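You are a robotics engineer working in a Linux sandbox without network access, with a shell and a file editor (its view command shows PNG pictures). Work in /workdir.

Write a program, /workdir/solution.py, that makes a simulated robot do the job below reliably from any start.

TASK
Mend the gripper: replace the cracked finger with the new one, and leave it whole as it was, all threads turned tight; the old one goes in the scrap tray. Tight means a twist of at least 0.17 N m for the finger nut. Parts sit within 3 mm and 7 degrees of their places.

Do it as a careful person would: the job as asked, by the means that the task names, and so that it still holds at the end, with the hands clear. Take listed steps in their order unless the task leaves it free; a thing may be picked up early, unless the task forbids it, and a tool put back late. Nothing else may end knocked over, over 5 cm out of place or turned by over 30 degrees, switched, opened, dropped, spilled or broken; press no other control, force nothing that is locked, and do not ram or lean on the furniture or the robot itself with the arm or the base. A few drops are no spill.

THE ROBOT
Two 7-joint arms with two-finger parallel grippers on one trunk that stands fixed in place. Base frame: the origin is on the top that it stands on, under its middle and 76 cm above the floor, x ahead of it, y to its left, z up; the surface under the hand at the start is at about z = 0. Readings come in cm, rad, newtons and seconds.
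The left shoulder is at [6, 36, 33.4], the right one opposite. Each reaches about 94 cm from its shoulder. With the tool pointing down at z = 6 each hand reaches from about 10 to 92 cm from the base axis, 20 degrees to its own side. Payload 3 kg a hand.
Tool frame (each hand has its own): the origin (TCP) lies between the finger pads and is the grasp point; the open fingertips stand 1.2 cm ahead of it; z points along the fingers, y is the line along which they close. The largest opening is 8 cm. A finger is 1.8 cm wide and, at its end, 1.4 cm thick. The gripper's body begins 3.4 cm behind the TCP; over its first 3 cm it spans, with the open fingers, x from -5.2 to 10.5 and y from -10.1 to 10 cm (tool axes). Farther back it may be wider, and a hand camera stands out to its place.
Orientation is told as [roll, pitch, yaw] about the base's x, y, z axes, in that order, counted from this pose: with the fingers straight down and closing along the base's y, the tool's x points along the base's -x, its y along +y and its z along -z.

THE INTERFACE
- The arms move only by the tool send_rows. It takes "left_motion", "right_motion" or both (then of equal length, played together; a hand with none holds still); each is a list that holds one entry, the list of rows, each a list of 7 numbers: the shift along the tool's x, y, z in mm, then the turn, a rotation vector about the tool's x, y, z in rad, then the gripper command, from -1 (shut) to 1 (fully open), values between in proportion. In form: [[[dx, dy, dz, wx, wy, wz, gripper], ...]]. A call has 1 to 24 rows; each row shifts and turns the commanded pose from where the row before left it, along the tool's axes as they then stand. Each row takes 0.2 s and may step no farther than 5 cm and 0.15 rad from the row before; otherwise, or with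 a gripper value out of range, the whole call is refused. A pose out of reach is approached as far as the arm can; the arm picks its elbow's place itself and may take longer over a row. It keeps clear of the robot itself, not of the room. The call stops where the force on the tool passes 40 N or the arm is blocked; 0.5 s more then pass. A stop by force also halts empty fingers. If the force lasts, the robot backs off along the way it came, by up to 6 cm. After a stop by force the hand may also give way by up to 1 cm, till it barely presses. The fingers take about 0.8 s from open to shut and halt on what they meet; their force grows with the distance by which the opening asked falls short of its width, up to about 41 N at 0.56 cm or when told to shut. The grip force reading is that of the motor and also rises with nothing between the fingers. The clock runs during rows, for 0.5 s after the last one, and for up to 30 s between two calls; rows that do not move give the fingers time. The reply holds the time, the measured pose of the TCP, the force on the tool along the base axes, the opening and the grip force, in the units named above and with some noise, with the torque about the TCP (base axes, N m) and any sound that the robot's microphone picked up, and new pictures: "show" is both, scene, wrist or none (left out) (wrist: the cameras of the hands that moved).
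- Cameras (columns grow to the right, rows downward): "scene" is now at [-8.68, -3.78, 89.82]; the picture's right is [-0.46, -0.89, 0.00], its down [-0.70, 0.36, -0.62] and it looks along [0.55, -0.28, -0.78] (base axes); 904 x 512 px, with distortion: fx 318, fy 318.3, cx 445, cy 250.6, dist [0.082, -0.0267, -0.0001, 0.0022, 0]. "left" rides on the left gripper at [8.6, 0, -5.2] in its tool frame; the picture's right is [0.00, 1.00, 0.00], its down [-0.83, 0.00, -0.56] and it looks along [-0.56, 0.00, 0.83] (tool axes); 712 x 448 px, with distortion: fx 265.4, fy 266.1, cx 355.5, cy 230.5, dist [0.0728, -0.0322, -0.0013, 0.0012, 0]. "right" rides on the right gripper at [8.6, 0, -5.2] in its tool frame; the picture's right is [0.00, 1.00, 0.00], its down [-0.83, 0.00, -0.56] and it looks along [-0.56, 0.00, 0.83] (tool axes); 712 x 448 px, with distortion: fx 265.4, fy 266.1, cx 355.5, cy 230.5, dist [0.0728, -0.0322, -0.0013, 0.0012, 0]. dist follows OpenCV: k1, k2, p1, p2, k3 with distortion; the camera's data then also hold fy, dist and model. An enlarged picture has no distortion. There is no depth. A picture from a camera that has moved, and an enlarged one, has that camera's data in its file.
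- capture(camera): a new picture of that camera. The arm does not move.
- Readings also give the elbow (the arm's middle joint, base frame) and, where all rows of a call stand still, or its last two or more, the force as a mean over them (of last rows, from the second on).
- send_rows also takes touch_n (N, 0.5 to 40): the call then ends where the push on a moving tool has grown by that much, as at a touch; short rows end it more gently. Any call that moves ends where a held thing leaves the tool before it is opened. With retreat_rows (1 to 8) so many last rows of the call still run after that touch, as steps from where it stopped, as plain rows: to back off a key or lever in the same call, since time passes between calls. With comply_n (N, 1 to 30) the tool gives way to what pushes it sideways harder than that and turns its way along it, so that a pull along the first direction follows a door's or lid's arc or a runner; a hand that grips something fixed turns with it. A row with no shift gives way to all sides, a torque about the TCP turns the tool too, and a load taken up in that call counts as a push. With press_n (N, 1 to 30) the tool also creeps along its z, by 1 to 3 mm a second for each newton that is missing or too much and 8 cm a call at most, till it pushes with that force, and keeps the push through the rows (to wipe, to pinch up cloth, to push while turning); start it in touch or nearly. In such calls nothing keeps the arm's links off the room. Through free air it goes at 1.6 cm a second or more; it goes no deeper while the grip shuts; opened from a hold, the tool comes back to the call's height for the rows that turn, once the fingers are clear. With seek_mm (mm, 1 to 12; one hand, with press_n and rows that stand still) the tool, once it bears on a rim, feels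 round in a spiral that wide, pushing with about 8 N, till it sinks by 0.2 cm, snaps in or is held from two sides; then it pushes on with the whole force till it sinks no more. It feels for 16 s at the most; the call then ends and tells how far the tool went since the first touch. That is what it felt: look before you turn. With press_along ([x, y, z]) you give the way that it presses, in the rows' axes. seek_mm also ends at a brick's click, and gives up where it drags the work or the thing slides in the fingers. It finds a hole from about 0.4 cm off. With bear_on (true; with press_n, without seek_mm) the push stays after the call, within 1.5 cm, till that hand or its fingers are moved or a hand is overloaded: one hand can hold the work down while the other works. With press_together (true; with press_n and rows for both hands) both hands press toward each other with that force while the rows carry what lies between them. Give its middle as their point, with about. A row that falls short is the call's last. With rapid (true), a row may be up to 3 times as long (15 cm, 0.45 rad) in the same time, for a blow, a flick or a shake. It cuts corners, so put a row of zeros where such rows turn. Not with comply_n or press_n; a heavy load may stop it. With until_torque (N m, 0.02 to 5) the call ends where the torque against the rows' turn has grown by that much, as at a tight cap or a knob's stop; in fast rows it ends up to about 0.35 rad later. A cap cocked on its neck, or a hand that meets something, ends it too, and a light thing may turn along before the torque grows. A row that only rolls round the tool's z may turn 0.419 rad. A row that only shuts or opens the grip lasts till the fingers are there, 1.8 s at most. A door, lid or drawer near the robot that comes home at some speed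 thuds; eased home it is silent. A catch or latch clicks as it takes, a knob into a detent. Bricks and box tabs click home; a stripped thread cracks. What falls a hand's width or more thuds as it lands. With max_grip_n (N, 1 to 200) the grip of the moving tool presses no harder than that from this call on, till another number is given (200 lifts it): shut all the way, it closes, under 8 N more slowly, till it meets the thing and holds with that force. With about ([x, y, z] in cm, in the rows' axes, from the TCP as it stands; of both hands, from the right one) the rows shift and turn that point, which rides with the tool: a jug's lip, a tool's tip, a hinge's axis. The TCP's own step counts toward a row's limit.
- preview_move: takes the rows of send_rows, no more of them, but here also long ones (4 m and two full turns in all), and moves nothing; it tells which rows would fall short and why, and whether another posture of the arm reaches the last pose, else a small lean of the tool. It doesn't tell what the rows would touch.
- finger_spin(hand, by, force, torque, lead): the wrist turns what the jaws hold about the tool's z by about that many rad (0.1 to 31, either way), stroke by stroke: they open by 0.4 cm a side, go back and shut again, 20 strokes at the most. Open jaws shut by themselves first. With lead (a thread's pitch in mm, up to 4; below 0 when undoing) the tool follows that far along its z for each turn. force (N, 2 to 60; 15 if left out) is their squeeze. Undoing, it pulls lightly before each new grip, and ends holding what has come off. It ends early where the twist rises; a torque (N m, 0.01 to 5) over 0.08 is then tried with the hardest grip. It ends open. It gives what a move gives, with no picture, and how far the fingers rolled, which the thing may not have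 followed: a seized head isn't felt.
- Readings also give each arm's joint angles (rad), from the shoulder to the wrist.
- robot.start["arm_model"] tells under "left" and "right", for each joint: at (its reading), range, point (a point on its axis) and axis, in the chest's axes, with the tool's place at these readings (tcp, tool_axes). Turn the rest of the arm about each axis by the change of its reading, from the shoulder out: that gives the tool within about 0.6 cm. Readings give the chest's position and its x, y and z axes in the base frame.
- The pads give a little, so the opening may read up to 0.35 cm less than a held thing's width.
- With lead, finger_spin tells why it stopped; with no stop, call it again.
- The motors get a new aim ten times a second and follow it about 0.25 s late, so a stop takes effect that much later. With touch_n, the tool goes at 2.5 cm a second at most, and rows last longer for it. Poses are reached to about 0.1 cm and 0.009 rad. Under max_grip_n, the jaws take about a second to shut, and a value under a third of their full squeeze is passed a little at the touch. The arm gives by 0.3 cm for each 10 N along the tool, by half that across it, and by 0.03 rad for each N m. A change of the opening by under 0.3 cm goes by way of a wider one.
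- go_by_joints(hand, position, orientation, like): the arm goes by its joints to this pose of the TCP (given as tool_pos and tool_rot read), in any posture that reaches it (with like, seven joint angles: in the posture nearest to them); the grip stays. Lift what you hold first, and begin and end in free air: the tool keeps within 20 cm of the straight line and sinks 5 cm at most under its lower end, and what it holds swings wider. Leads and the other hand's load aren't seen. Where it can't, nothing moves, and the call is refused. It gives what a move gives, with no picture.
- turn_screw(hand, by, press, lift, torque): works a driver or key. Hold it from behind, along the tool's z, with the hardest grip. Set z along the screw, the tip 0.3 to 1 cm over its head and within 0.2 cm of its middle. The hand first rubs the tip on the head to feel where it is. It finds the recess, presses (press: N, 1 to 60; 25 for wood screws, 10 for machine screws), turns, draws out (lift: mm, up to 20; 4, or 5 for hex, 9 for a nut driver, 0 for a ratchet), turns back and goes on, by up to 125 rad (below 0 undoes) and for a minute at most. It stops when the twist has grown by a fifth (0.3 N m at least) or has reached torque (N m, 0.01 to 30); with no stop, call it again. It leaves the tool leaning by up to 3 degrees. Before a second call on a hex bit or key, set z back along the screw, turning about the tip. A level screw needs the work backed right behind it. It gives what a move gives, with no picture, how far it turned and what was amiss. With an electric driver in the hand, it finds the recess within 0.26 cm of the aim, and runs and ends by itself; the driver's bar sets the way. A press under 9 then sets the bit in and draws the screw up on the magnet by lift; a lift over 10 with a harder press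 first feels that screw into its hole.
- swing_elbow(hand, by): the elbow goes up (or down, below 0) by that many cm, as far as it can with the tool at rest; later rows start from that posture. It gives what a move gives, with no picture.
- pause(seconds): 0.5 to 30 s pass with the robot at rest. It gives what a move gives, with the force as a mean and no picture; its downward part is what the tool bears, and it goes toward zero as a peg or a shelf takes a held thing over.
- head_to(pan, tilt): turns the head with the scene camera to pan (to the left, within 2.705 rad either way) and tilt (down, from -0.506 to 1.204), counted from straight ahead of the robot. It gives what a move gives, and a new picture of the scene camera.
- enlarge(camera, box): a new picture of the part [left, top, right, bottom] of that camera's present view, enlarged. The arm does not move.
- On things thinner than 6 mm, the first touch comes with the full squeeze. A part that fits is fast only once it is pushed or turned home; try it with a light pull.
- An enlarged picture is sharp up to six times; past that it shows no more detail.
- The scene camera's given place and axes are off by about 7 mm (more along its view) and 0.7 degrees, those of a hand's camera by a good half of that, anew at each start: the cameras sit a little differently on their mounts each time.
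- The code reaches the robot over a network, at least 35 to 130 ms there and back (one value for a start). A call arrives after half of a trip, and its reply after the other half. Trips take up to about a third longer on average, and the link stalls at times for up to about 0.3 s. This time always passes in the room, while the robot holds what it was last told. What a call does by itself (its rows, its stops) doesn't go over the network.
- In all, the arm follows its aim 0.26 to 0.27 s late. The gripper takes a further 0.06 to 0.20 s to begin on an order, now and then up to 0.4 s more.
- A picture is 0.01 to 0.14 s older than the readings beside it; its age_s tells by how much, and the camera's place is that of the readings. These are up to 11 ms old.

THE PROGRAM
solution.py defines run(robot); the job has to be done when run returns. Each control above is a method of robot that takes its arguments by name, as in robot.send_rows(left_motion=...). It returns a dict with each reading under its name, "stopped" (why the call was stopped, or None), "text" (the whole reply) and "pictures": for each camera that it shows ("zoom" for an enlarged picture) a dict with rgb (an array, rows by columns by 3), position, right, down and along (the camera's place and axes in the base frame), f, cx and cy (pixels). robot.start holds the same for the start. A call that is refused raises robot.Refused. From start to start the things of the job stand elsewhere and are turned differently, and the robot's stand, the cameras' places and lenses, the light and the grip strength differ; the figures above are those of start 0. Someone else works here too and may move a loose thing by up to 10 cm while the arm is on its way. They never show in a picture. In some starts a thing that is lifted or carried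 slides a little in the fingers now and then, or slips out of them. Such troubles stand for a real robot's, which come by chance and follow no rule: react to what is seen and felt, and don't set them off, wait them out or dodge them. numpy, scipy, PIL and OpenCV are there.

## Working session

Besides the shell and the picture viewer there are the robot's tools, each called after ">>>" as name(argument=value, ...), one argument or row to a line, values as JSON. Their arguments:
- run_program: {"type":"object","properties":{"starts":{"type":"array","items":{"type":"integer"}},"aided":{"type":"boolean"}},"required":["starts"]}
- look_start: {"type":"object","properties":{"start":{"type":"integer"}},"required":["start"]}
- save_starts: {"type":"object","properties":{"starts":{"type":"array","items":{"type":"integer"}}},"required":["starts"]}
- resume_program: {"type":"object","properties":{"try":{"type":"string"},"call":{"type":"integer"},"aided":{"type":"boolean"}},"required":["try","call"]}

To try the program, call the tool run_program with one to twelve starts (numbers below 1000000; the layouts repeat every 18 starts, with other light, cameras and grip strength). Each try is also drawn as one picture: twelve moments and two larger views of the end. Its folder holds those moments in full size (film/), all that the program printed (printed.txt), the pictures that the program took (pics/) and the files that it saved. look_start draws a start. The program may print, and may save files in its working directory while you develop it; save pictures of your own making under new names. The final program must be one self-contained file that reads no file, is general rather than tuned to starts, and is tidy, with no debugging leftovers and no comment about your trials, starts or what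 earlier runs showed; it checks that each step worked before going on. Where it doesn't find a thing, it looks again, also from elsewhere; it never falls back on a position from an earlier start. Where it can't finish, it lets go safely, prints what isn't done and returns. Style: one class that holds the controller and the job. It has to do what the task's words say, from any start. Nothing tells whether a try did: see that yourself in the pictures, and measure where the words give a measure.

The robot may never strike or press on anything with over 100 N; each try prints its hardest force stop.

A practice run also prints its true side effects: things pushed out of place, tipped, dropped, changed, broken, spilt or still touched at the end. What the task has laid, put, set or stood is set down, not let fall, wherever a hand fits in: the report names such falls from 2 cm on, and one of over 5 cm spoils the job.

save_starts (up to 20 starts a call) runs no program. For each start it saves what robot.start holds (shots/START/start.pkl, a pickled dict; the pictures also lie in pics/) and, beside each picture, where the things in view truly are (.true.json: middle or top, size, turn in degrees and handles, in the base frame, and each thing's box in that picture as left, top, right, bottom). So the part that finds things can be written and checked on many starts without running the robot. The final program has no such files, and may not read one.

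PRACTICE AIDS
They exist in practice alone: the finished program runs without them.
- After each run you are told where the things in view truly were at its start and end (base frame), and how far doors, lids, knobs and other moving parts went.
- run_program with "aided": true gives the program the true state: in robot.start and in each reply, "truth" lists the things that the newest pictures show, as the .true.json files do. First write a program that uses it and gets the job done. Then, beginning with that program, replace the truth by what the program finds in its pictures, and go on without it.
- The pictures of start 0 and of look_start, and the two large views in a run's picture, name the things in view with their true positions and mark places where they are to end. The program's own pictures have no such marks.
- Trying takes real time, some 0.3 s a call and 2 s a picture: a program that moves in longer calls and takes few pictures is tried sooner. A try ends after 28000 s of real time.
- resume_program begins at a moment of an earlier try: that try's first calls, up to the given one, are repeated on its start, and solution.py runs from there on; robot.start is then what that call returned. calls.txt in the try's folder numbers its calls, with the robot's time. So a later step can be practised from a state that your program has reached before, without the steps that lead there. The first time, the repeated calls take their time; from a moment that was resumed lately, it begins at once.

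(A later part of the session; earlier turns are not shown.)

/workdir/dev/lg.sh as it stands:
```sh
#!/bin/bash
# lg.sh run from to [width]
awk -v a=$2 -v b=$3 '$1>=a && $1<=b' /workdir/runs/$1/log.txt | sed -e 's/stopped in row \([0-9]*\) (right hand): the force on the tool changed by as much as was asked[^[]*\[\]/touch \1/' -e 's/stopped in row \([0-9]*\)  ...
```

>>> run_program(
  starts=[1,2,3,4,5,6,8,9,11,12,13,14],
  aided=true,
)

```text
start 1: the program ran to its end; ended at 1191 s after 820 calls; force stops 0; side effects: none; picture: runs/018_start1/film.png
truly, at the start (base frame, cm): new finger middle [75.5, -12.8, 4.1], turned -9.0 degrees; clamp bar middle [57.5, -21.1, 11.1], turned 45.0 degrees; new finger middle [49.1, -29.4, 12.9], turned -135.0 degrees; clamp bar middle [47.9, -30.6, 11.1], turned 45.0 degrees; finger nut middle [59.1, -22.6, 13.3], turned 45.0 degrees; finger nut middle [55.9, -19.4, 13.3], turned 45.0 degrees; finger nut middle [49.5, -32.3, 13.3], turned 45.0 degrees; finger nut middle [46.2, -29.0, 13.3], turned 45.0 degrees; cracked finger middle [56.2, -22.3, 12.9], turned 45.0 degrees; scrap tray top [39.6, -41.7, 1.3], turned 45.0 degrees; gripper leaflet middle [28.8, -5.3, 13.3], turned 56.0 degrees; scrap tray middle [39.6, -41.7, 2.4], turned 45.0 degrees; gripper middle [52.7, -25.8, 6.9], turned 45.0 degrees; small screwdriver middle [54.2, 23.9, 0.7], turned 92.0 degrees; gripper service board middle [54.8, -27.9, 0.5], turned 45.0 degrees; marker middle [39.9, 24.5, 0.9], turned 128.0 degrees
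truly, at the end (base frame, cm): new finger middle [56.4, -22.0, 12.9], turned 45.0 degrees; clamp bar middle [57.7, -20.8, 11.1], turned 45.0 degrees; new finger middle [49.3, -29.2, 12.9], turned -135.0 degrees; clamp bar middle [48.0, -30.5, 11.1], turned 45.0 degrees; finger nut middle [59.3, -22.5, 13.3], turned 37.0 degrees; finger nut middle [56.0, -19.2, 13.3], turned 51.0 degrees; finger nut middle [49.6, -32.1, 13.3], turned 25.0 degrees; finger nut middle [46.4, -28.8, 13.3], turned 29.0 degrees; cracked finger middle [39.7, -41.5, 4.5], turned 135.0 degrees; scrap tray top [39.7, -41.6, 1.3], turned 45.0 degrees; gripper middle [52.8, -25.7, 6.9], turned 45.0 degrees; gripper service board middle [54.9, -27.9, 0.5], turned 45.0 degrees; gripper leaflet middle [28.8, -5.3, 13.3], turned 56.0 degrees; scrap tray middle [39.7, -41.6, 2.4], turned 45.0 degrees; flat wooden bar middle [45.5, 28.6, 0.8], turned 72.0 degrees; small play cup middle [36.1, 39.9, 3.0], turned 45.0 degrees
While trying to put on the finger nut: the finger nut does not go on its studs.
The gripper is mended.

start 2: the program ran to its end; ended at 1035 s after 683 calls; force stops 0; side effects: none; picture: runs/018_start2/film.png
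truly, at the start (base frame, cm): new finger middle [77.1, -10.9, 4.1], turned 9.0 degrees; clamp bar middle [57.5, -21.1, 11.1], turned 45.0 degrees; new finger middle [49.1, -29.3, 12.9], turned -135.0 degrees; clamp bar middle [47.9, -30.6, 11.1], turned 45.0 degrees; finger nut middle [59.1, -22.6, 13.3], turned 45.0 degrees; finger nut middle [55.9, -19.4, 13.3], turned 45.0 degrees; finger nut middle [49.5, -32.2, 13.3], turned 45.0 degrees; finger nut middle [46.2, -29.0, 13.3], turned 45.0 degrees; cracked finger middle [56.2, -22.3, 12.9], turned 45.0 degrees; scrap tray top [39.6, -41.7, 1.3], turned 45.0 degrees; gripper leaflet middle [42.3, -3.7, 13.3], turned 45.0 degrees; scrap tray middle [39.6, -41.7, 2.4], turned 45.0 degrees; gripper middle [52.7, -25.8, 6.9], turned 45.0 degrees; gripper service board middle [54.8, -27.9, 0.5], turned 45.0 degrees; small screwdriver middle [54.2, 23.9, 0.7], turned 92.0 degrees; marker middle [39.9, 24.5, 0.9], turned 128.0 degrees
truly, at the end (base frame, cm): new finger middle [56.3, -22.3, 12.9], turned 45.0 degrees; clamp bar middle [57.7, -21.1, 11.1], turned 46.0 degrees; new finger middle [49.3, -29.3, 12.9], turned -135.0 degrees; clamp bar middle [48.0, -30.6, 11.1], turned 45.0 degrees; finger nut middle [59.3, -22.6, 13.3], turned 60.0 degrees; finger nut middle [56.0, -19.4, 13.3], turned 65.0 degrees; finger nut middle [49.6, -32.2, 13.3], turned 26.0 degrees; finger nut middle [46.4, -28.9, 13.3], turned 28.0 degrees; cracked finger middle [39.6, -41.7, 4.5], turned 135.0 degrees; scrap tray top [39.7, -41.7, 1.3], turned 45.0 degrees; gripper middle [52.8, -25.8, 6.9], turned 45.0 degrees; gripper leaflet middle [42.3, -3.7, 13.3], turned 45.0 degrees; gripper service board middle [54.9, -27.9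, 0.5], turned 45.0 degrees; scrap tray middle [39.7, -41.7, 2.4], turned 45.0 degrees; flat wooden bar middle [45.5, 28.6, 0.8], turned 72.0 degrees; small play cup middle [36.1, 39.9, 3.0], turned 45.0 degrees
The gripper is mended.

start 3: the program ran to its end; ended at 867 s after 541 calls; force stops 0; side effects: none; picture: runs/018_start3/film.png
truly, at the start (base frame, cm): new finger middle [65.7, -32.7, 4.1], turned -28.0 degrees; clamp bar middle [57.5, -21.1, 11.1], turned 45.0 degrees; new finger middle [49.1, -29.4, 12.9], turned -135.0 degrees; clamp bar middle [47.9, -30.6, 11.1], turned 45.0 degrees; finger nut middle [59.1, -22.6, 13.3], turned 45.0 degrees; finger nut middle [55.9, -19.4, 13.3], turned 45.0 degrees; finger nut middle [49.5, -32.3, 13.3], turned 45.0 degrees; finger nut middle [46.2, -29.0, 13.3], turned 45.0 degrees; cracked finger middle [56.2, -22.3, 12.9], turned 45.0 degrees; scrap tray top [39.6, -41.7, 1.3], turned 45.0 degrees; scrap tray middle [39.6, -41.7, 2.4], turned 45.0 degrees; gripper middle [52.7, -25.8, 6.9], turned 45.0 degrees; gripper service board middle [54.8, -27.9, 0.5], turned 45.0 degrees; gripper leaflet middle [23.6, -7.4, 13.3], turned 33.0 degrees; toy eggplant middle [68.9, 15.5, 1.6], turned 54.0 degrees; small screwdriver middle [54.2, 23.9, 0.7], turned 92.0 degrees
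truly, at the end (base frame, cm): new finger middle [56.3, -22.5, 12.9], turned 45.0 degrees; clamp bar middle [57.6, -21.2, 11.1], turned 46.0 degrees; new finger middle [49.2, -29.4, 12.9], turned -135.0 degrees; clamp bar middle [47.9, -30.7, 11.1], turned 45.0 degrees; finger nut middle [59.2, -22.8, 13.3], turned 123.0 degrees; finger nut middle [58.4, -13.0, 2.1], turned -77.0 degrees; finger nut middle [49.5, -32.3, 13.3], turned 45.0 degrees; finger nut middle [46.3, -29.1, 13.3], turned 45.0 degrees; cracked finger middle [39.5, -41.9, 4.5], turned 135.0 degrees; scrap tray top [39.6, -41.8, 1.3], turned 45.0 degrees; gripper middle [52.7, -25.9, 6.9], turned 45.0 degrees; gripper service board middle [54.8, -28.0, 0.5], turned 45.0 degrees; scrap tray middle [39.6, -41.8, 2.4], turned 45.0 degrees; gripper leaflet middle [23.6, -7.4, 13.3], turned 33.0 degrees; flat wooden bar middle [45.5, 28.6, 0.8], turned 72.0 degrees; small play cup middle [36.1, 39.9, 3.0], turned 45.0 degrees
While trying to put on the finger nut: the finger nut is no longer where it was.
While trying to put on the finger nut: the hand cannot get at the finger nut.
While trying to put on the finger nut: the hand cannot get at the finger nut.
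While trying to put on the finger nut: the hand cannot get at the finger nut.
While trying to put on the finger nut: the hand cannot get at the finger nut.
Not done: put on the finger nut; tighten the new finger's nuts; tighten the other finger's nuts; check the work.

start 4: the program ran to its end; ended at 1038 s after 644 calls; force stops 0; side effects: none; picture: runs/018_start4/film.png
truly, at the start (base frame, cm): new finger middle [66.3, -16.4, 4.1], turned 89.0 degrees; clamp bar middle [57.5, -21.1, 11.1], turned 45.0 degrees; new finger middle [49.1, -29.3, 12.9], turned -135.0 degrees; clamp bar middle [47.9, -30.6, 11.1], turned 45.0 degrees; finger nut middle [59.1, -22.6, 13.3], turned 45.0 degrees; finger nut middle [55.9, -19.4, 13.3], turned 45.0 degrees; finger nut middle [49.5, -32.2, 13.3], turned 45.0 degrees; finger nut middle [46.2, -29.0, 13.3], turned 45.0 degrees; cracked finger middle [56.2, -22.3, 12.9], turned 45.0 degrees; scrap tray top [39.6, -41.7, 1.3], turned 45.0 degrees; gripper middle [52.7, -25.8, 6.9], turned 45.0 degrees; scrap tray middle [39.6, -41.7, 2.4], turned 45.0 degrees; toy eggplant middle [68.9, 15.5, 1.6], turned 54.0 degrees; gripper service board middle [54.8, -27.9, 0.5], turned 45.0 degrees; gripper leaflet middle [25.5, -5.4, 13.3], turned 30.0 degrees; small screwdriver middle [54.2, 23.9, 0.7], turned 92.0 degrees
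truly, at the end (base frame, cm): new finger middle [56.2, -22.4, 12.9], turned 45.0 degrees; clamp bar middle [57.5, -21.1, 11.1], turned 45.0 degrees; new finger middle [49.1, -29.5, 12.9], turned -135.0 degrees; clamp bar middle [47.9, -30.7, 11.1], turned 45.0 degrees; finger nut middle [59.1, -22.7, 13.3], turned 107.0 degrees; finger nut middle [55.8, -19.5, 13.3], turned 88.0 degrees; finger nut middle [49.5, -32.3, 13.3], turned 24.0 degrees; finger nut middle [46.2, -29.1, 13.3], turned 28.0 degrees; cracked finger middle [39.3, -41.7, 4.5], turned 135.0 degrees; scrap tray top [39.6, -41.8, 1.3], turned 45.0 degrees; gripper middle [52.7, -25.9, 6.9], turned 45.0 degrees; gripper service board middle [54.8, -28.0, 0.5], turned 45.0 degrees; gripper leaflet middle [25.5, -5.4, 13.3], turned 30.0 degrees; scrap tray middle [39.6, -41.8, 2.4], turned 45.0 degrees; flat wooden bar middle [45.5, 28.6, 0.8], turned 72.0 degrees; small play cup middle [36.1, 39.9, 3.0], turned 45.0 degrees
The gripper is mended.

start 5: the program ran to its end; ended at 1149 s after 805 calls; force stops 0; side effects: none; picture: runs/018_start5/film.png
truly, at the start (base frame, cm): new finger middle [78.2, -11.3, 4.1], turned 39.0 degrees; clamp bar middle [57.5, -21.1, 11.1], turned 45.0 degrees; new finger middle [49.1, -29.4, 12.9], turned -135.0 degrees; clamp bar middle [47.9, -30.6, 11.1], turned 45.0 degrees; finger nut middle [59.1, -22.6, 13.3], turned 45.0 degrees; finger nut middle [55.9, -19.4, 13.3], turned 45.0 degrees; finger nut middle [49.5, -32.3, 13.3], turned 45.0 degrees; finger nut middle [46.2, -29.0, 13.3], turned 45.0 degrees; cracked finger middle [56.2, -22.3, 12.9], turned 45.0 degrees; scrap tray top [39.6, -41.7, 1.3], turned 45.0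 degrees; toy eggplant middle [68.9, 15.5, 1.6], turned 54.0 degrees; scrap tray middle [39.6, -41.7, 2.4], turned 45.0 degrees; gripper middle [52.7, -25.8, 6.9], turned 45.0 degrees; small screwdriver middle [54.2, 23.9, 0.7], turned 92.0 degrees; toy carrot middle [70.2, 25.7, 2.0], turned 115.0 degrees; gripper service board middle [54.8, -27.9, 0.5], turned 45.0 degrees
truly, at the end (base frame, cm): new finger middle [56.2, -22.4, 12.9], turned 46.0 degrees; clamp bar middle [57.4, -21.1, 11.1], turned 46.0 degrees; new finger middle [49.1, -29.4, 12.9], turned -135.0 degrees; clamp bar middle [47.8, -30.7, 11.1], turned 45.0 degrees; finger nut middle [59.0, -22.7, 13.3], turned 101.0 degrees; finger nut middle [55.8, -19.4, 13.3], turned -140.0 degrees; finger nut middle [49.5, -32.3, 13.3], turned 25.0 degrees; finger nut middle [46.2, -29.1, 13.3], turned 28.0 degrees; cracked finger middle [39.5, -42.0, 4.5], turned 135.0 degrees; scrap tray top [39.6, -41.8, 1.3], turned 45.0 degrees; gripper middle [52.6, -25.9, 6.9], turned 45.0 degrees; gripper service board middle [54.8, -28.0, 0.5], turned 45.0 degrees; scrap tray middle [39.6, -41.8, 2.4], turned 45.0 degrees; flat wooden bar middle [45.5, 28.6, 0.8], turned 72.0 degrees; gripper leaflet middle [26.6, -1.0, 13.3], turned 44.0 degrees; small play cup middle [36.1, 39.9, 3.0], turned 45.0 degrees
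While trying to put on the new finger: the new finger slipped out of the hand.
While trying to put on the finger nut: the finger nut slipped out of the hand.
The gripper is mended.

start 6: the program ran to its end; ended at 531 s after 301 calls; force stops 0; side effects: none; picture: runs/018_start6/film.png
truly, at the start (base frame, cm): new finger middle [64.1, -13.5, 4.1], turned -97.0 degrees; clamp bar middle [57.5, -21.1, 11.1], turned 45.0 degrees; new finger middle [49.1, -29.4, 12.9], turned -135.0 degrees; clamp bar middle [47.9, -30.6, 11.1], turned 45.0 degrees; finger nut middle [59.1, -22.6, 13.3], turned 45.0 degrees; finger nut middle [55.9, -19.4, 13.3], turned 45.0 degrees; finger nut middle [49.5, -32.3, 13.3], turned 45.0 degrees; finger nut middle [46.2, -29.0, 13.3], turned 45.0 degrees; cracked finger middle [56.2, -22.3, 12.9], turned 45.0 degrees; scrap tray top [39.6, -41.7, 1.3], turned 45.0 degrees; scrap tray middle [39.6, -41.7, 2.4], turned 45.0 degrees; gripper leaflet middle [26.3, -7.7, 13.3], turned 51.0 degrees; toy eggplant middle [68.9, 15.5, 1.6], turned 54.0 degrees; small screwdriver middle [54.2, 23.9, 0.7], turned 92.0 degrees; gripper middle [52.7, -25.8, 6.9], turned 45.0 degrees; marker middle [39.9, 24.5, 0.9], turned 128.0 degrees
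truly, at the end (base frame, cm): new finger middle [64.2, -13.5, 4.1], turned -97.0 degrees; clamp bar middle [57.7, -21.0, 11.1], turned 44.0 degrees; new finger middle [49.1, -29.2, 12.9], turned -136.0 degrees; clamp bar middle [47.9, -30.5, 11.1], turned 44.0 degrees; finger nut middle [74.3, -19.0, 2.5], turned -34.0 degrees; finger nut middle [72.5, -25.9, 2.5], turned -13.0 degrees; finger nut middle [49.5, -32.1, 13.3], turned 44.0 degrees; finger nut middle [46.3, -28.8, 13.3], turned 44.0 degrees; cracked finger middle [56.3, -22.2, 12.9], turned 44.0 degrees; scrap tray top [39.6, -41.7, 1.3], turned 45.0 degrees; gripper middle [52.7, -25.7, 6.9], turned 44.0 degrees; gripper service board middle [54.8, -27.9, 0.5], turned 45.0 degrees; gripper leaflet middle [26.3, -7.7, 13.3], turned 51.0 degrees; scrap tray middle [39.6, -41.7, 2.4], turned 45.0 degrees; flat wooden bar middle [45.5, 28.6, 0.8], turned 72.0 degrees; small play cup middle [36.1, 39.9, 3.0], turned 45.0 degrees
While trying to take off the finger nut: the finger nut slipped out of the hand.
While trying to take off the clamp bar: the hand cannot get at the clamp bar.
While trying to take off the clamp bar: the hand cannot get at the clamp bar.
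While trying to take off the clamp bar: the hand cannot get at the clamp bar.
While trying to take off the clamp bar: the hand cannot get at the clamp bar.
While trying to take off the clamp bar: the hand cannot get at the clamp bar.
Not done: take off the clamp bar; take off the cracked finger; put on the new finger; put on the clamp bar; put on the finger nut; put on the finger nut; tighten the new finger's nuts; tighten the other finger's nuts; check the work.

start 8: the program ran to its end; ended at 984 s after 645 calls; force stops 1, the hardest at 40 N; side effects: none; picture: runs/018_start8/film.png
truly, at the start (base frame, cm): new finger middle [67.1, -15.5, 4.1], turned -168.0 degrees; clamp bar middle [57.5, -21.1, 11.1], turned 45.0 degrees; new finger middle [49.1, -29.3, 12.9], turned -135.0 degrees; clamp bar middle [47.9, -30.6, 11.1], turned 45.0 degrees; finger nut middle [59.1, -22.6, 13.3], turned 45.0 degrees; finger nut middle [55.9, -19.4, 13.3], turned 45.0 degrees; finger nut middle [49.5, -32.2, 13.3], turned 45.0 degrees; finger nut middle [46.2, -29.0, 13.3], turned 45.0 degrees; cracked finger middle [56.2, -22.3, 12.9], turned 45.0 degrees; scrap tray top [39.6, -41.7, 1.3], turned 45.0 degrees; gripper leaflet middle [26.4, -1.6, 13.3], turned 41.0 degrees; scrap tray middle [39.6, -41.7, 2.4], turned 45.0 degrees; gripper middle [52.7, -25.8, 6.9], turned 45.0 degrees; small screwdriver middle [54.2, 23.9, 0.7], turned 92.0 degrees; toy eggplant middle [68.9, 15.5, 1.6], turned 54.0 degrees; marker middle [39.9, 24.5, 0.9], turned 128.0 degrees
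truly, at the end (base frame, cm): new finger middle [56.0, -22.2, 12.9], turned 45.0 degrees; clamp bar middle [57.4, -20.9, 11.1], turned 46.0 degrees; new finger middle [49.1, -29.3, 12.9], turned -134.0 degrees; clamp bar middle [47.8, -30.6, 11.1], turned 46.0 degrees; finger nut middle [59.0, -22.5, 13.3], turned 110.0 degrees; finger nut middle [55.7, -19.3, 13.3], turned 41.0 degrees; finger nut middle [49.5, -32.2, 13.3], turned 25.0 degrees; finger nut middle [46.2, -29.0, 13.3], turned 29.0 degrees; cracked finger middle [39.4, -41.6, 4.5], turned 135.0 degrees; scrap tray top [39.5, -41.7, 1.3], turned 45.0 degrees; gripper middle [52.6, -25.8, 6.9], turned 46.0 degrees; gripper service board middle [54.7, -27.9, 0.5], turned 45.0 degrees; scrap tray middle [39.5, -41.7, 2.4], turned 45.0 degrees; gripper leaflet middle [26.4, -1.6, 13.3], turned 41.0 degrees; flat wooden bar middle [45.5, 28.6, 0.8], turned 72.0 degrees; small play cup middle [36.1, 39.9, 3.0], turned 45.0 degrees
The gripper is mended.

start 9: the program ran to its end; ended at 519 s after 330 calls; force stops 0; side effects: none; picture: runs/018_start9/film.png
truly, at the start (base frame, cm): new finger middle [65.1, -10.1, 4.1], turned 105.0 degrees; clamp bar middle [57.5, -21.1, 11.1], turned 44.0 degrees; new finger middle [49.1, -29.4, 12.9], turned -135.0 degrees; clamp bar middle [47.9, -30.6, 11.1], turned 45.0 degrees; finger nut middle [59.1, -22.6, 13.3], turned 45.0 degrees; finger nut middle [55.9, -19.4, 13.3], turned 45.0 degrees; finger nut middle [49.5, -32.3, 13.3], turned 45.0 degrees; finger nut middle [46.2, -29.0, 13.3], turned 45.0 degrees; cracked finger middle [56.2, -22.3, 12.9], turned 45.0 degrees; scrap tray top [39.6, -41.7, 1.3], turned 45.0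 degrees; gripper middle [52.7, -25.8, 6.9], turned 45.0 degrees; toy eggplant middle [68.9, 15.5, 1.6], turned 54.0 degrees; scrap tray middle [39.6, -41.7, 2.4], turned 45.0 degrees; gripper service board middle [54.8, -27.9, 0.5], turned 45.0 degrees; small screwdriver middle [54.2, 23.9, 0.7], turned 92.0 degrees; toy carrot middle [70.2, 25.7, 2.0], turned 115.0 degrees
truly, at the end (base frame, cm): new finger middle [65.0, -10.1, 4.1], turned 105.0 degrees; clamp bar middle [59.7, -35.8, 2.3], turned -44.0 degrees; new finger middle [49.1, -29.4, 12.9], turned -134.0 degrees; clamp bar middle [47.8, -30.7, 11.1], turned 46.0 degrees; finger nut middle [73.9, -19.1, 2.5], turned -33.0 degrees; finger nut middle [70.7, -27.4, 2.5], turned -36.0 degrees; finger nut middle [49.5, -32.3, 13.3], turned 46.0 degrees; finger nut middle [46.2, -29.1, 13.3], turned 46.0 degrees; cracked finger middle [58.4, -34.6, 4.1], turned -44.0 degrees; scrap tray top [39.5, -41.8, 1.3], turned 45.0 degrees; gripper middle [52.6, -25.8, 6.9], turned 46.0 degrees; gripper service board middle [54.7, -28.0, 0.5], turned 45.0 degrees; gripper leaflet middle [25.4, -9.5, 13.3], turned 42.0 degrees; scrap tray middle [39.5, -41.8, 2.4], turned 45.0 degrees; flat wooden bar middle [45.5, 28.6, 0.8], turned 72.0 degrees; small play cup middle [36.1, 39.9, 3.0], turned 45.0 degrees
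While trying to take off the cracked finger: the gripper does not look as expected.
While trying to take off the cracked finger: the gripper does not look as expected.
While trying to take off the cracked finger: the gripper does not look as expected.
While trying to take off the cracked finger: the gripper does not look as expected.
While trying to take off the cracked finger: the gripper does not look as expected.
Not done: take off the cracked finger; put on the new finger; put on the clamp bar; put on the finger nut; put on the finger nut; tighten the new finger's nuts; tighten the other finger's nuts; check the work.

start 11: the program ran to its end; ended at 531 s after 339 calls; force stops 0; side effects: none; picture: runs/018_start11/film.png
truly, at the start (base frame, cm): new finger middle [71.3, -22.5, 4.1], turned -139.0 degrees; clamp bar middle [57.5, -21.1, 11.1], turned 45.0 degrees; new finger middle [49.1, -29.4, 12.9], turned -135.0 degrees; clamp bar middle [47.9, -30.6, 11.1], turned 45.0 degrees; finger nut middle [59.1, -22.6, 13.3], turned 45.0 degrees; finger nut middle [55.9, -19.4, 13.3], turned 45.0 degrees; finger nut middle [49.5, -32.3, 13.3], turned 45.0 degrees; finger nut middle [46.2, -29.0, 13.3], turned 45.0 degrees; cracked finger middle [56.2, -22.3, 12.9], turned 45.0 degrees; scrap tray top [39.6, -41.7, 1.3], turned 45.0 degrees; scrap tray middle [39.6, -41.7, 2.4], turned 45.0 degrees; gripper leaflet middle [30.1, -3.6, 13.3], turned 37.0 degrees; gripper middle [52.7, -25.8, 6.9], turned 45.0 degrees; gripper service board middle [54.8, -27.9, 0.5], turned 45.0 degrees
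truly, at the end (base frame, cm): new finger middle [71.3, -22.5, 4.1], turned -139.0 degrees; clamp bar middle [64.1, -31.3, 2.3], turned 1.0 degrees; new finger middle [49.2, -29.3, 12.9], turned -134.0 degrees; clamp bar middle [47.9, -30.5, 11.1], turned 46.0 degrees; finger nut middle [67.0, -8.9, 2.5], turned -34.0 degrees; finger nut middle [72.4, -14.0, 2.5], turned -85.0 degrees; finger nut middle [49.5, -32.1, 13.3], turned 46.0 degrees; finger nut middle [46.2, -28.9, 13.3], turned 46.0 degrees; cracked finger middle [62.3, -31.3, 4.1], turned 1.0 degrees; scrap tray top [39.6, -41.7, 1.3], turned 45.0 degrees; gripper middle [52.6, -25.7, 6.9], turned 46.0 degrees; gripper service board middle [54.8, -27.9, 0.5], turned 45.0 degrees; gripper leaflet middle [30.1, -3.6, 13.3], turned 37.0 degrees; scrap tray middle [39.6, -41.7, 2.4], turned 45.0 degrees; flat wooden bar middle [45.5, 28.6, 0.8], turned 72.0 degrees; small play cup middle [36.1, 39.9, 3.0], turned 45.0 degrees
While trying to take off the cracked finger: the gripper does not look as expected.
While trying to take off the cracked finger: the gripper does not look as expected.
While trying to take off the cracked finger: the gripper does not look as expected.
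While trying to take off the cracked finger: the gripper does not look as expected.
While trying to take off the cracked finger: the gripper does not look as expected.
Not done: take off the cracked finger; put on the new finger; put on the clamp bar; put on the finger nut; put on the finger nut; tighten the new finger's nuts; tighten the other finger's nuts; check the work.

start 12: the program ran to its end; ended at 512 s after 330 calls; force stops 0; side effects: none; picture: runs/018_start12/film.png
truly, at the start (base frame, cm): new finger middle [75.7, -23.8, 4.1], turned 65.0 degrees; clamp bar middle [57.5, -21.1, 11.1], turned 45.0 degrees; new finger middle [49.1, -29.4, 12.9], turned -135.0 degrees; clamp bar middle [47.9, -30.6, 11.1], turned 45.0 degrees; finger nut middle [59.1, -22.6, 13.3], turned 45.0 degrees; finger nut middle [55.9, -19.4, 13.3], turned 45.0 degrees; finger nut middle [49.5, -32.3, 13.3], turned 45.0 degrees; finger nut middle [46.2, -29.0, 13.3], turned 45.0 degrees; cracked finger middle [56.2, -22.3, 12.9], turned 45.0 degrees; scrap tray top [39.6, -41.7, 1.3], turned 45.0 degrees; scrap tray middle [39.6, -41.7, 2.4], turned 45.0 degrees; gripper leaflet middle [27.9, -2.0, 13.3], turned 34.0 degrees; gripper middle [52.7, -25.8, 6.9], turned 45.0 degrees; gripper service board middle [54.8, -27.9, 0.5], turned 45.0 degrees
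truly, at the end (base frame, cm): new finger middle [75.7, -23.8, 4.1], turned 65.0 degrees; clamp bar middle [63.8, -31.2, 2.3], turned 0.0 degrees; new finger middle [49.2, -29.3, 12.9], turned -135.0 degrees; clamp bar middle [47.9, -30.6, 11.1], turned 45.0 degrees; finger nut middle [68.6, -10.3, 2.5], turned -36.0 degrees; finger nut middle [72.6, -14.6, 2.5], turned -84.0 degrees; finger nut middle [49.5, -32.2, 13.3], turned 45.0 degrees; finger nut middle [46.3, -28.9, 13.3], turned 45.0 degrees; cracked finger middle [62.2, -31.3, 4.1], turned -1.0 degrees; scrap tray top [39.6, -41.7, 1.3], turned 45.0 degrees; gripper middle [52.7, -25.8, 6.9], turned 45.0 degrees; gripper service board middle [54.8, -27.9, 0.5], turned 45.0 degrees; scrap tray middle [39.6, -41.7, 2.4], turned 45.0 degrees; gripper leaflet middle [27.9, -2.0, 13.3], turned 34.0 degrees; flat wooden bar middle [45.5, 28.6, 0.8], turned 72.0 degrees; small play cup middle [36.1, 39.9, 3.0], turned 45.0 degrees
While trying to take off the cracked finger: the gripper does not look as expected.
While trying to take off the cracked finger: the gripper does not look as expected.
While trying to take off the cracked finger: the gripper does not look as expected.
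While trying to take off the cracked finger: the gripper does not look as expected.
While trying to take off the cracked finger: the gripper does not look as expected.
Not done: take off the cracked finger; put on the new finger; put on the clamp bar; put on the finger nut; put on the finger nut; tighten the new finger's nuts; tighten the other finger's nuts; check the work.

start 13: the program ran to its end; ended at 1142 s after 803 calls; force stops 0; side effects: none; picture: runs/018_start13/film.png
truly, at the start (base frame, cm): new finger middle [58.1, -36.8, 4.1], turned -171.0 degrees; clamp bar middle [57.5, -21.1, 11.1], turned 45.0 degrees; new finger middle [49.1, -29.4, 12.9], turned -135.0 degrees; clamp bar middle [47.9, -30.6, 11.1], turned 45.0 degrees; finger nut middle [59.1, -22.6, 13.3], turned 45.0 degrees; finger nut middle [55.9, -19.4, 13.3], turned 45.0 degrees; finger nut middle [49.5, -32.3, 13.3], turned 45.0 degrees; finger nut middle [46.2, -29.0, 13.3], turned 45.0 degrees; cracked finger middle [56.2, -22.3, 12.9], turned 45.0 degrees; scrap tray top [39.6, -41.7, 1.3], turned 45.0 degrees; scrap tray middle [39.6, -41.7, 2.4], turned 45.0 degrees; gripper leaflet middle [24.5, -7.0, 13.3], turned 52.0 degrees; gripper middle [52.7, -25.8, 6.9], turned 45.0 degrees; gripper service board middle [54.8, -27.9, 0.5], turned 45.0 degrees
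truly, at the end (base frame, cm): new finger middle [55.9, -22.3, 12.9], turned 46.0 degrees; clamp bar middle [57.0, -20.9, 11.1], turned 46.0 degrees; new finger middle [48.9, -29.4, 12.9], turned -134.0 degrees; clamp bar middle [47.7, -30.7, 11.1], turned 46.0 degrees; finger nut middle [58.8, -22.5, 13.3], turned 89.0 degrees; finger nut middle [55.5, -19.3, 13.3], turned 97.0 degrees; finger nut middle [49.4, -32.3, 13.3], turned 25.0 degrees; finger nut middle [46.0, -29.1, 13.3], turned 25.0 degrees; cracked finger middle [39.4, -41.8, 4.5], turned 135.0 degrees; scrap tray top [39.4, -41.8, 1.3], turned 45.0 degrees; gripper middle [52.4, -25.8, 6.9], turned 46.0 degrees; gripper service board middle [54.7, -28.0, 0.5], turned 45.0 degrees; gripper leaflet middle [24.5, -7.0, 13.3], turned 52.0 degrees; scrap tray middle [39.4, -41.8, 2.4], turned 45.0 degrees; flat wooden bar middle [45.5, 28.6, 0.8], turned 72.0 degrees; small play cup middle [36.1, 39.9, 3.0], turned 45.0 degrees
The gripper is mended.

start 14: the program ran to its end; ended at 1077 s after 733 calls; force stops 0; side effects: none; picture: runs/018_start14/film.png
truly, at the start (base frame, cm): new finger middle [63.2, -9.9, 4.1], turned -137.0 degrees; clamp bar middle [57.4, -21.0, 11.1], turned 45.0 degrees; new finger middle [49.1, -29.4, 12.9], turned -135.0 degrees; clamp bar middle [47.9, -30.6, 11.1], turned 45.0 degrees; finger nut middle [59.1, -22.6, 13.3], turned 45.0 degrees; finger nut middle [55.9, -19.4, 13.3], turned 45.0 degrees; finger nut middle [49.5, -32.3, 13.3], turned 45.0 degrees; finger nut middle [46.2, -29.0, 13.3], turned 45.0 degrees; cracked finger middle [56.2, -22.3, 12.9], turned 45.0 degrees; scrap tray top [39.6, -41.7, 1.3], turned 45.0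 degrees; gripper leaflet middle [29.8, -1.5, 13.3], turned 46.0 degrees; scrap tray middle [39.6, -41.7, 2.4], turned 45.0 degrees; gripper middle [52.7, -25.8, 6.9], turned 45.0 degrees; gripper service board middle [54.8, -27.9, 0.5], turned 45.0 degrees
truly, at the end (base frame, cm): new finger middle [56.3, -22.0, 12.9], turned 45.0 degrees; clamp bar middle [57.7, -20.8, 11.1], turned 45.0 degrees; new finger middle [49.2, -29.2, 12.9], turned -135.0 degrees; clamp bar middle [48.0, -30.5, 11.1], turned 45.0 degrees; finger nut middle [59.2, -22.5, 13.3], turned 97.0 degrees; finger nut middle [56.0, -19.2, 13.3], turned 88.0 degrees; finger nut middle [49.6, -32.1, 13.3], turned 26.0 degrees; finger nut middle [46.3, -28.8, 13.3], turned 27.0 degrees; cracked finger middle [39.7, -41.5, 4.5], turned 135.0 degrees; scrap tray top [39.7, -41.6, 1.3], turned 45.0 degrees; gripper middle [52.8, -25.7, 6.9], turned 45.0 degrees; gripper service board middle [54.9, -27.9, 0.5], turned 45.0 degrees; gripper leaflet middle [29.8, -1.5, 13.3], turned 46.0 degrees; scrap tray middle [39.7, -41.6, 2.4], turned 45.0 degrees; flat wooden bar middle [45.5, 28.6, 0.8], turned 72.0 degrees; small play cup middle [36.1, 39.9, 3.0], turned 45.0 degrees
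The gripper is mended.
```

```bash
cd /workdir; for s in 1 2 3 4 5 6 8 9 11 12 13 14; do echo "== $s"; dev/lg.sh 018_start$s 0 2000 170 | grep -E "plan clamp bar|shut clamp bar|hold clamp bar|TROUBLE" | head -5; done
```

```text
== 1
 351.6 plan clamp bar 2.87 grasp [ 0.21 0. 1.63 0. 11.46 0. ] 6.56 tool [ 57.82 -20.77 12.08 44.74 11.46 0. ]
 366.7 shut clamp bar 6.53 29.2 [-0.8, 0.4, 0.3]
 374.9 hold clamp bar [-0.01 0.08 0.25 -0.27 -5.75 0.06] support 1.0 w 6.53
 381.5 hold clamp bar [ 0.01 0.06 0.24 -0.39 -5.9 -0.03] support 0.95 w 6.53
 516.3 plan clamp bar 1.51 grasp [ -0.21 0. 1.63 0. -11.46 0. ] 6.56 tool [ 68.55 -27.1 2.53 179.57 -11.63 -0.05]
== 2
 342.8 plan clamp bar 2.56 grasp [ 0.21 0. 1.63 0. 11.46 0. ] 6.56 tool [ 57.77 -20.89 12.11 45.01 11.46 0. ]
 358.7 shut clamp bar 6.53 31.0 [-0.7, -0.6, 0.1]
 367.7 hold clamp bar [-0.1 0.03 0.04 -0.24 -0.53 -0.03] support 1.0 w 6.53
 501.0 plan clamp bar 1.61 grasp [ 0.21 0. 1.63 0. 11.46 0. ] 6.56 tool [ 68.39 -16.01 2.5 179.47 11.46 0.05]
 518.5 shut clamp bar 6.52 30.8 [-0.4, -0.4, 0.3]
== 3
 334.0 plan clamp bar 3.34 grasp [ -0.21 0. 1.63 0. -11.46 0. ] 6.56 tool [ 57.67 -21.05 12.03 -135. -11.46 0. ]
 353.9 shut clamp bar 6.52 29.7 [-2.5, 1.4, 0.5]
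 363.8 hold clamp bar [ 0.05 -0.09 -0.06 -0.89 0.32 -0.6 ] support 0.98 w 6.52
 491.5 plan clamp bar 2.45 grasp [ 0.62 0. 1.74 0. 28.65 0. ] 6.56 tool [ 55.55 -40.8 2.59 -90.56 29.13 -0.07]
 504.4 shut clamp bar 6.53 30.0 [-0.6, -0.4, -0.8]
== 4
 354.5 plan clamp bar 2.62 grasp [ 0.21 0. 1.63 0. 11.46 0. ] 6.56 tool [ 57.58 -20.96 12.01 45.25 11.46 0. ]
 370.1 shut clamp bar 6.52 28.6 [-0.1, 0.6, 1.0]
 378.3 hold clamp bar [-0.11 -0.04 -0.03 0.13 0.82 0.19] support 1.0 w 6.52
 527.2 plan clamp bar 0.79 grasp [ 0.21 0. 1.63 0. 11.46 0. ] 6.56 tool [ 71.13 -24.62 2.48 -44.56 11.52 -0.12]
 539.7 shut clamp bar 6.54 27.8 [-0.5, 0.1, 2.8]
== 5
 336.0 plan clamp bar 2.39 grasp [ 0.21 0. 1.63 0. 11.46 0. ] 6.56 tool [ 57.6 -20.99 12.05 45.28 11.46 -0. ]
 349.3 shut clamp bar 6.51 26.9 [-1.0, 0.1, -0.1]
 355.6 hold clamp bar [-0.08 -0.1 -0. 0.31 0.81 0.1 ] support 0.97 w 6.51
 445.0 TROUBLE put on the new finger the new finger slipped out of the hand
 529.8 plan clamp bar 0.94 grasp [ 0.21 0. 1.63 0. 11.46 0. ] 6.56 tool [ 68.28 -21.46 2.51 45.26 11.66 -0.14]
== 6
 333.3 TROUBLE take off the finger nut the finger nut slipped out of the hand
 396.6 TROUBLE take off the clamp bar the hand cannot get at the clamp bar
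 422.5 TROUBLE take off the clamp bar the hand cannot get at the clamp bar
 456.3 TROUBLE take off the clamp bar the hand cannot get at the clamp bar
 483.2 TROUBLE take off the clamp bar the hand cannot get at the clamp bar
== 8
 338.0 plan clamp bar 2.33 grasp [ 0.21 0. 1.63 0. 11.46 0. ] 6.56 tool [ 57.47 -20.82 12.01 45.49 11.46 -0. ]
 350.6 shut clamp bar 6.51 27.2 [-0.3, 0.0, -0.1]
 358.6 hold clamp bar [-0.01 0.05 0.05 -0.26 0.66 -0.05] support 1.0 w 6.51
 507.2 plan clamp bar 0.78 grasp [ 0.21 0. 1.63 0. 11.46 0. ] 6.56 tool [ 70.95 -24.29 2.49 -44.45 11.41 -0.19]
 518.4 shut clamp bar 6.54 27.1 [0.1, -0.5, 0.5]
== 9
 339.5 plan clamp bar 2.98 grasp [ 0.5 0. 1.52 0. 28.65 0. ] 6.56 tool [ 57.56 -20.67 11.87 44.96 28.65 0. ]
 354.9 shut clamp bar 6.55 24.3 [-0.1, 0.1, 3.5]
 363.0 hold clamp bar [ 0.02 -0.03 0.05 -0.15 4.07 -0.01] support 0.99 w 6.55
 409.0 TROUBLE take off the cracked finger the gripper does not look as expected
 434.1 TROUBLE take off the cracked finger the gripper does not look as expected
== 11
 353.6 plan clamp bar 2.84 grasp [ 0.5 0. 1.52 0. 28.65 0. ] 6.56 tool [ 57.77 -20.46 11.94 45.68 28.65 -0. ]
 369.0 shut clamp bar 6.56 27.2 [0.3, 0.0, 0.1]
 375.7 hold clamp bar [ 0.03 0.11 -0.05 0.15 2.89 0.28] support 0.96 w 6.56
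 420.0 TROUBLE take off the cracked finger the gripper does not look as expected
 444.3 TROUBLE take off the cracked finger the gripper does not look as expected
== 12
 337.4 plan clamp bar 2.87 grasp [ 0.5 0. 1.52 0. 28.65 0. ] 6.56 tool [ 58.02 -20.66 11.91 44.75 28.65 -0. ]
 352.9 shut clamp bar 6.53 28.9 [0.4, -0.3, 0.3]
 359.6 hold clamp bar [-0.03 -0. -0.07 -0.07 3.96 0.39] support 1.0 w 6.53
 403.3 TROUBLE take off the cracked finger the gripper does not look as expected
 427.3 TROUBLE take off the cracked finger the gripper does not look as expected
== 13
 342.1 plan clamp bar 2.57 grasp [ 0.21 0. 1.63 0. 11.46 0. ] 6.56 tool [ 57.33 -20.77 12.02 46.16 11.46 -0. ]
 357.4 shut clamp bar 6.51 25.9 [0.0, -0.7, -0.1]
 364.1 hold clamp bar [-0.02 -0.02 0.05 0.06 -1.16 0.14] support 1.0 w 6.51
 504.4 plan clamp bar 1.12 grasp [ 0.21 0. 1.63 0. 11.46 0. ] 6.56 tool [ 69.57 -25.24 2.48 46.28 11.42 -0.32]
 519.0 shut clamp bar 6.53 25.8 [0.1, -0.4, 0.0]
== 14
 345.8 plan clamp bar 2.01 grasp [ 0.21 0. 1.63 0. 11.46 0. ] 6.56 tool [ 57.68 -20.66 12.06 44.84 11.46 0. ]
 359.8 shut clamp bar 6.52 27.6 [2.7, -2.1, 0.2]
 366.3 hold clamp bar [-0.03 0.12 0.08 0.46 0.89 0.62] support 0.98 w 6.52
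 507.1 plan clamp bar 0.78 grasp [ 0.21 0. 1.63 0. 11.46 0. ] 6.56 tool [ 71.44 -24.18 2.46 45.38 11.73 0.08]
 521.3 shut clamp bar 6.5 27.5 [0.1, -0.2, -0.5]
```

```bash
cd /workdir && dev/lg.sh 018_start6 170 600 190 | grep -v stroke | head -90
```

```text
 180.0 .. touch 2 [-3.4, 1.6, 0.5]
 188.9 TRUE finger nut (59.2, -22.7, 14.1, -10.0, 0)
 190.3 TRUE finger nut (59.2, -22.6, 15.1, -10.0, 0)
 194.7 TRUE finger nut (74.1, -18.8, 11.1, -33.0, 0)
 195.8 hold finger nut [-0.14 -0.05 0.02 0. -0.7 -0.01] support 0.69 w 2.26
 195.8 hold finger nut [-0.22 -0.06 0.05 0.03 0.65 -0.09] support 0.7 w 2.26
 195.8 carry finger nut goal [ 73.98 -18.76 0.88 -179.96 0. 0. ] tool [ 74.12 -18.81 3.9 -179.96 0.7 -0.01]
 197.1 TRUE finger nut (74.2, -18.9, 10.6, -33.0, 1)
 200.8 TRUE finger nut (74.3, -18.9, 3.2, -34.0, 1)
 203.2 TRUE finger nut (74.3, -19.0, 2.5, -34.0, 1)
 203.2 .. touch 9 [-0.3, -0.4, 0.4]
 203.2 set down finger nut 0.0 [-0.3, -0.4, 0.4]
 206.9 refine finger nut [ 74.4 -19.02 0.88 -176.92 -0.13 0.03] mid [ 74.41 -19.02 2.68] tilt 0 moved [ 0.27 -0.08 0. 0. 0. 0.06] support 0.96
 206.9 STEP take off the finger nut
 211.0 shows new finger 0.83
 211.0 shows finger nut 0.86
 211.0 shows scrap tray 0.93
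 222.7 inspect 1 [ 0.054 -0.033 -0.007 -0.004] support 0.76 [ 0.03 0. 0.01 0. 0.01 -0.07 0.01 0. -0. -0. -0. -0. ]
 233.8 approach 3 [-0. -0.01 0.02] q3 0.037
 275.6 TRUE finger nut (56.0, -19.4, 13.7, 17.0, 0)
 321.7 TRUE finger nut (56.0, -19.4, 14.1, -9.0, 0)
 323.3 TRUE finger nut (56.1, -19.5, 15.1, -9.0, 0)
 327.7 TRUE finger nut (71.1, -27.1, 11.0, -36.0, 0)
 328.8 hold finger nut [-0.05 -0.06 0.02 0. -0.83 -0.13] support 0.91 w 2.31
 328.8 carry finger nut goal [ 71.2 -27.28 0.87 179.83 0. 0. ] tool [ 71.25 -27.34 3.89 179.83 0.83 -0.13]
 330.4 TRUE finger nut (71.3, -27.2, 10.4, -36.0, 1)
 333.3 TRUE finger nut (71.4, -27.2, 2.5, -33.0, 0)
 333.3 .. stopped in row 12 (right hand): the held thing left the tool; the commanded pose is now the measured one [] [0.1, 0.4, -0.2]
 333.3 TROUBLE take off the finger nut the finger nut slipped out of the hand
 333.3 STEP take off the finger nut
 342.4 search finger nut []
 345.4 search finger nut [((0.9), ([ 71.6, -27.3, 3.5]))]
 353.4 guesses [(0.92), (0.86), (0.78), (0.6)]
 353.4 refine finger nut [ 71.48 -27.24 0.88 -22.88 -0.67 -0.13] mid [ 71.47 -27.23 2.68] tilt 1 moved [-0. 0. -0.09 -0.01 -0.01 0. ] support 0.91
 353.4 shows finger nut 0.93
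 353.4 shows finger nut 0.92
 353.4 refine finger nut [ 71.47 -27.5 4.97 -153.98 4.82 174.32] mid [ 71.52 -27.27 3.19] tilt 173 moved [ 0.05 -0.01 -0.26 -0.02 -0. -0.04] support 0.48
 353.4 shows finger nut 0.84
 353.4 shows finger nut 0.85
 353.4 refine finger nut [ 70.41 -28.05 5.43 -120.42 32.95 -167.73] mid [ 71.22 -27.42 3.95] tilt 145 moved [-0.24 -0.19 0.75 0. 0.05 -0.01] support 0.49
 353.4 shows finger nut 0.62
 353.4 shows finger nut 0.9
 353.4 confirm finger nut 0.92
 353.4 FOUND finger nut loose [ 71.47 -27.23 2.68] [ 71.48 -27.24 0.88 -22.88 -0.67 -0.13]
 353.4 plan finger nut 1.13 grasp [0. 0. 3. 0. 0. 0.] 2.3 tool [ 71.45 -27.22 3.88 22.12 -0.38 -0.57]
 357.9 refine finger nut [ 71.48 -27.21 0.89 25.71 -0.42 -0.4 ] mid [ 71.46 -27.2 2.69] tilt 1 moved [-0.01 0.03 0.01 0. 0. 0.06] support 0.96
 364.2 approach 3 [ 0.01 -0.05 -0.05] q3 0.08
 365.4 shut finger nut 2.28 23.8 [0.5, -1.1, -0.1]
 367.8 TRUE finger nut (72.5, -25.9, 10.9, -14.0, 1)
 368.9 hold finger nut [-0.09 -0.04 0.08 0.01 0.72 -0.09] support 0.95 w 2.28
 368.9 carry finger nut goal [ 72.62 -25.87 0.87 44.83 0. 0. ] tool [ 72.52 -25.91 3.94 44.85 -0.72 -0.09]
 370.1 TRUE finger nut (72.4, -26.0, 10.4, -13.0, 0)
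 373.8 TRUE finger nut (72.4, -26.0, 3.2, -13.0, 0)
 376.1 TRUE finger nut (72.5, -25.9, 2.5, -13.0, 0)
 376.1 .. touch 9 [-0.2, -0.4, 0.1]
 376.1 set down finger nut -0.0 [-0.2, -0.4, 0.1]
 379.6 refine finger nut [ 72.55 -25.91 0.88 46.88 -0.11 0.18] mid [ 72.55 -25.91 2.68] tilt 0 moved [-0.07 -0.07 0.01 0. -0. 0.03] support 0.96
 379.6 STEP take off the clamp bar
 384.9 shows new finger 0.82
 384.9 shows finger nut 0.84
 384.9 shows finger nut 0.85
 384.9 shows scrap tray 0.92
 396.6 inspect 1 [ 0.04 -0.03 -0.005 -0.01 ] support 0.81 [ 0.06 -0.02 0.01 -0. 0.03 -0.09 0.01 -0. ]
 396.6 TROUBLE take off the clamp bar the hand cannot get at the clamp bar
 396.6 STEP take off the clamp bar
 410.8 shows new finger 0.86
 410.8 shows finger nut 0.86
 410.8 shows finger nut 0.87
 410.8 shows scrap tray 0.93
 422.5 inspect 1 [ 0.018 -0.005 -0.007 0.001] support 0.8 [ 0.05 -0.02 0.01 -0. 0.03 -0.09 0.01 -0. ]
 422.5 TROUBLE take off the clamp bar the hand cannot get at the clamp bar
 422.5 STEP take off the clamp bar
 429.3 POSTURE [1.271, 0.009, -0.988, 2.143, 0.003, 0.993, 1.264]
 441.4 shows new finger 0.84
 441.4 shows finger nut 0.85
 441.4 shows finger nut 0.86
 441.4 shows scrap tray 0.94
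 441.4 POSTURE [1.213, -0.469, -0.84, 2.372, -1.047, 1.105, -1.454]
 456.3 inspect 1 [-0.004 0.011 -0.019 -0. ] support 0.8 [ 0.04 -0.03 0. -0. 0.02 -0.09 -0. -0. ]
 456.3 TROUBLE take off the clamp bar the hand cannot get at the clamp bar
 456.3 STEP take off the clamp bar
 471.4 shows new finger 0.86
 471.4 shows finger nut 0.83
 471.4 shows finger nut 0.84
 471.4 shows scrap tray 0.93
 483.2 inspect 1 [-0.03 -0.012 0.015 0.002] support 0.78 [ 0.08 -0.02 -0. -0. 0.04 -0.08 0.02 -0. ]
 483.2 TROUBLE take off the clamp bar the hand cannot get at the clamp bar
 483.2 STEP take off the clamp bar
 489.6 POSTURE [1.749, 0.648, -1.642, 2.101, 0.7, 1.19, 0.771]
 502.4 shows new finger 0.84
```

```bash
cd /workdir && dev/lg.sh 018_start3 690 790 190 | grep -v stroke | head -70; grep -n "carry finger nut" runs/018_start3/log.txt | cut -c1-200
```

```text
 694.9 inspect 1 [-0.058 -0.095 0.001 0.006] support 0.83 [-0.03 -0.03 0. 0. -0.02 -0.08 -0.01 0.01 0. -0.01 0.02 -0. ]
 694.9 fresh finger nut [ 0. -0.01 0.08 -0. 0. 0. ] 0.67
 694.9 STEP put on the finger nut
 704.1 shows cracked finger 0.92
 704.1 shows finger nut 0.9
 704.1 shows scrap tray 0.78
 715.0 inspect 1 [ 0.017 -0.004 0.009 -0.004] support 0.82 [-0.04 -0.04 0. 0. -0.03 -0.08 -0. 0.01 0. -0. 0. -0. ]
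 715.0 plan finger nut 0.02 grasp [0. 0. 3. 0. 0. 0.] 2.3 tool [ 68.41 -10.73 3.82 -65.34 -0.23 -0.29]
 715.0 POSTURE [1.225, 0.225, -0.956, 2.238, 0.251, 0.792, 1.091]
 721.1 TRUE finger nut (59.9, -12.7, 2.0, -69.0, 79)
 722.6 TRUE finger nut (58.4, -13.0, 2.1, -77.0, 90)
 722.6 refine finger nut [ 68.4 -10.74 0.82 -65.34 -0.23 -0.29] mid [ 68.41 -10.73 2.62] tilt 0 moved [0. 0. 0. 0. 0. 0.] support 0.0
 722.6 TROUBLE put on the finger nut the finger nut is no longer where it was
 722.6 STEP put on the finger nut
 733.7 search finger nut []
 736.8 search finger nut []
 740.3 search finger nut [((0.86), ([ 58.5, -13.2, 1.9]))]
 752.4 guesses [(0.88), (0.88), (0.76), (0.67)]
 752.4 refine finger nut [ 56.83 -13.5 1.99 83.65 84.85 70.32] mid [ 58.58 -13.09 2.05] tilt 88 moved [-0.01 0.01 -0. 0.04 -0.22 -0.03] support 0.89
 752.4 shows finger nut 0.9
 752.4 shows finger nut 0.87
 752.4 refine finger nut [ 56.83 -13.49 1.97 22.75 88.04 9.57] mid [ 58.58 -13.08 2.03] tilt 88 moved [ 0.02 0.03 -0.04 0.01 -0.03 -0.03] support 0.91
 752.4 shows finger nut 0.9
 752.4 shows finger nut 0.86
 752.4 refine finger nut [ 57. -13.44 1.56 62.51 46.34 40.41] mid [ 58.49 -13.1 2.5 ] tilt 58 moved [ 0.02 0.09 0.34 -0.03 0.22 0.1 ] support 0.54
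 752.4 shows finger nut 0.87
 752.4 shows finger nut 0.7
 752.4 confirm finger nut 0.89
 752.4 FOUND finger nut loose [ 58.58 -13.08 2.03] [ 56.83 -13.49 1.97 22.75 88.04 9.57]
 762.8 inspect 1 [ 0.01 -0.005 -0.019 -0. ] support 0.83 [-0.04 -0.04 -0.01 0. -0.03 -0.07 -0.01 0.01 0. -0. 0. -0. ]
 762.8 TROUBLE put on the finger nut the hand cannot get at the finger nut
 762.8 STEP put on the finger nut
 778.8 shows cracked finger 0.91
 778.8 shows finger nut 0.85
 778.8 shows scrap tray 0.78
 789.3 inspect 1 [-0.015 0.02 0.019 0.007] support 0.78 [-0.03 -0.04 0. 0. -0.02 -0.07 0.01 0. 0. -0. -0. -0. ]
 789.3 TROUBLE put on the finger nut the hand cannot get at the finger nut
 789.3 STEP put on the finger nut
56:  187.5   carry finger nut goal [  73.89  -18.82    0.82 -179.94    0.      0.  ] tool [  73.89  -18.89    3.81 -179.94   -0.21    0.24]
85:  308.6   carry finger nut goal [ 68.31 -10.5    0.82 179.48   0.     0.  ] tool [ 68.26 -10.57   3.84 179.49   0.4    0.07]
195:  566.5   carry finger nut goal [ 59.08 -22.76  12.25 -44.69   0.     0.  ] tool [ 59.16 -22.73  15.3  -44.67  -0.32  -0.06]
```

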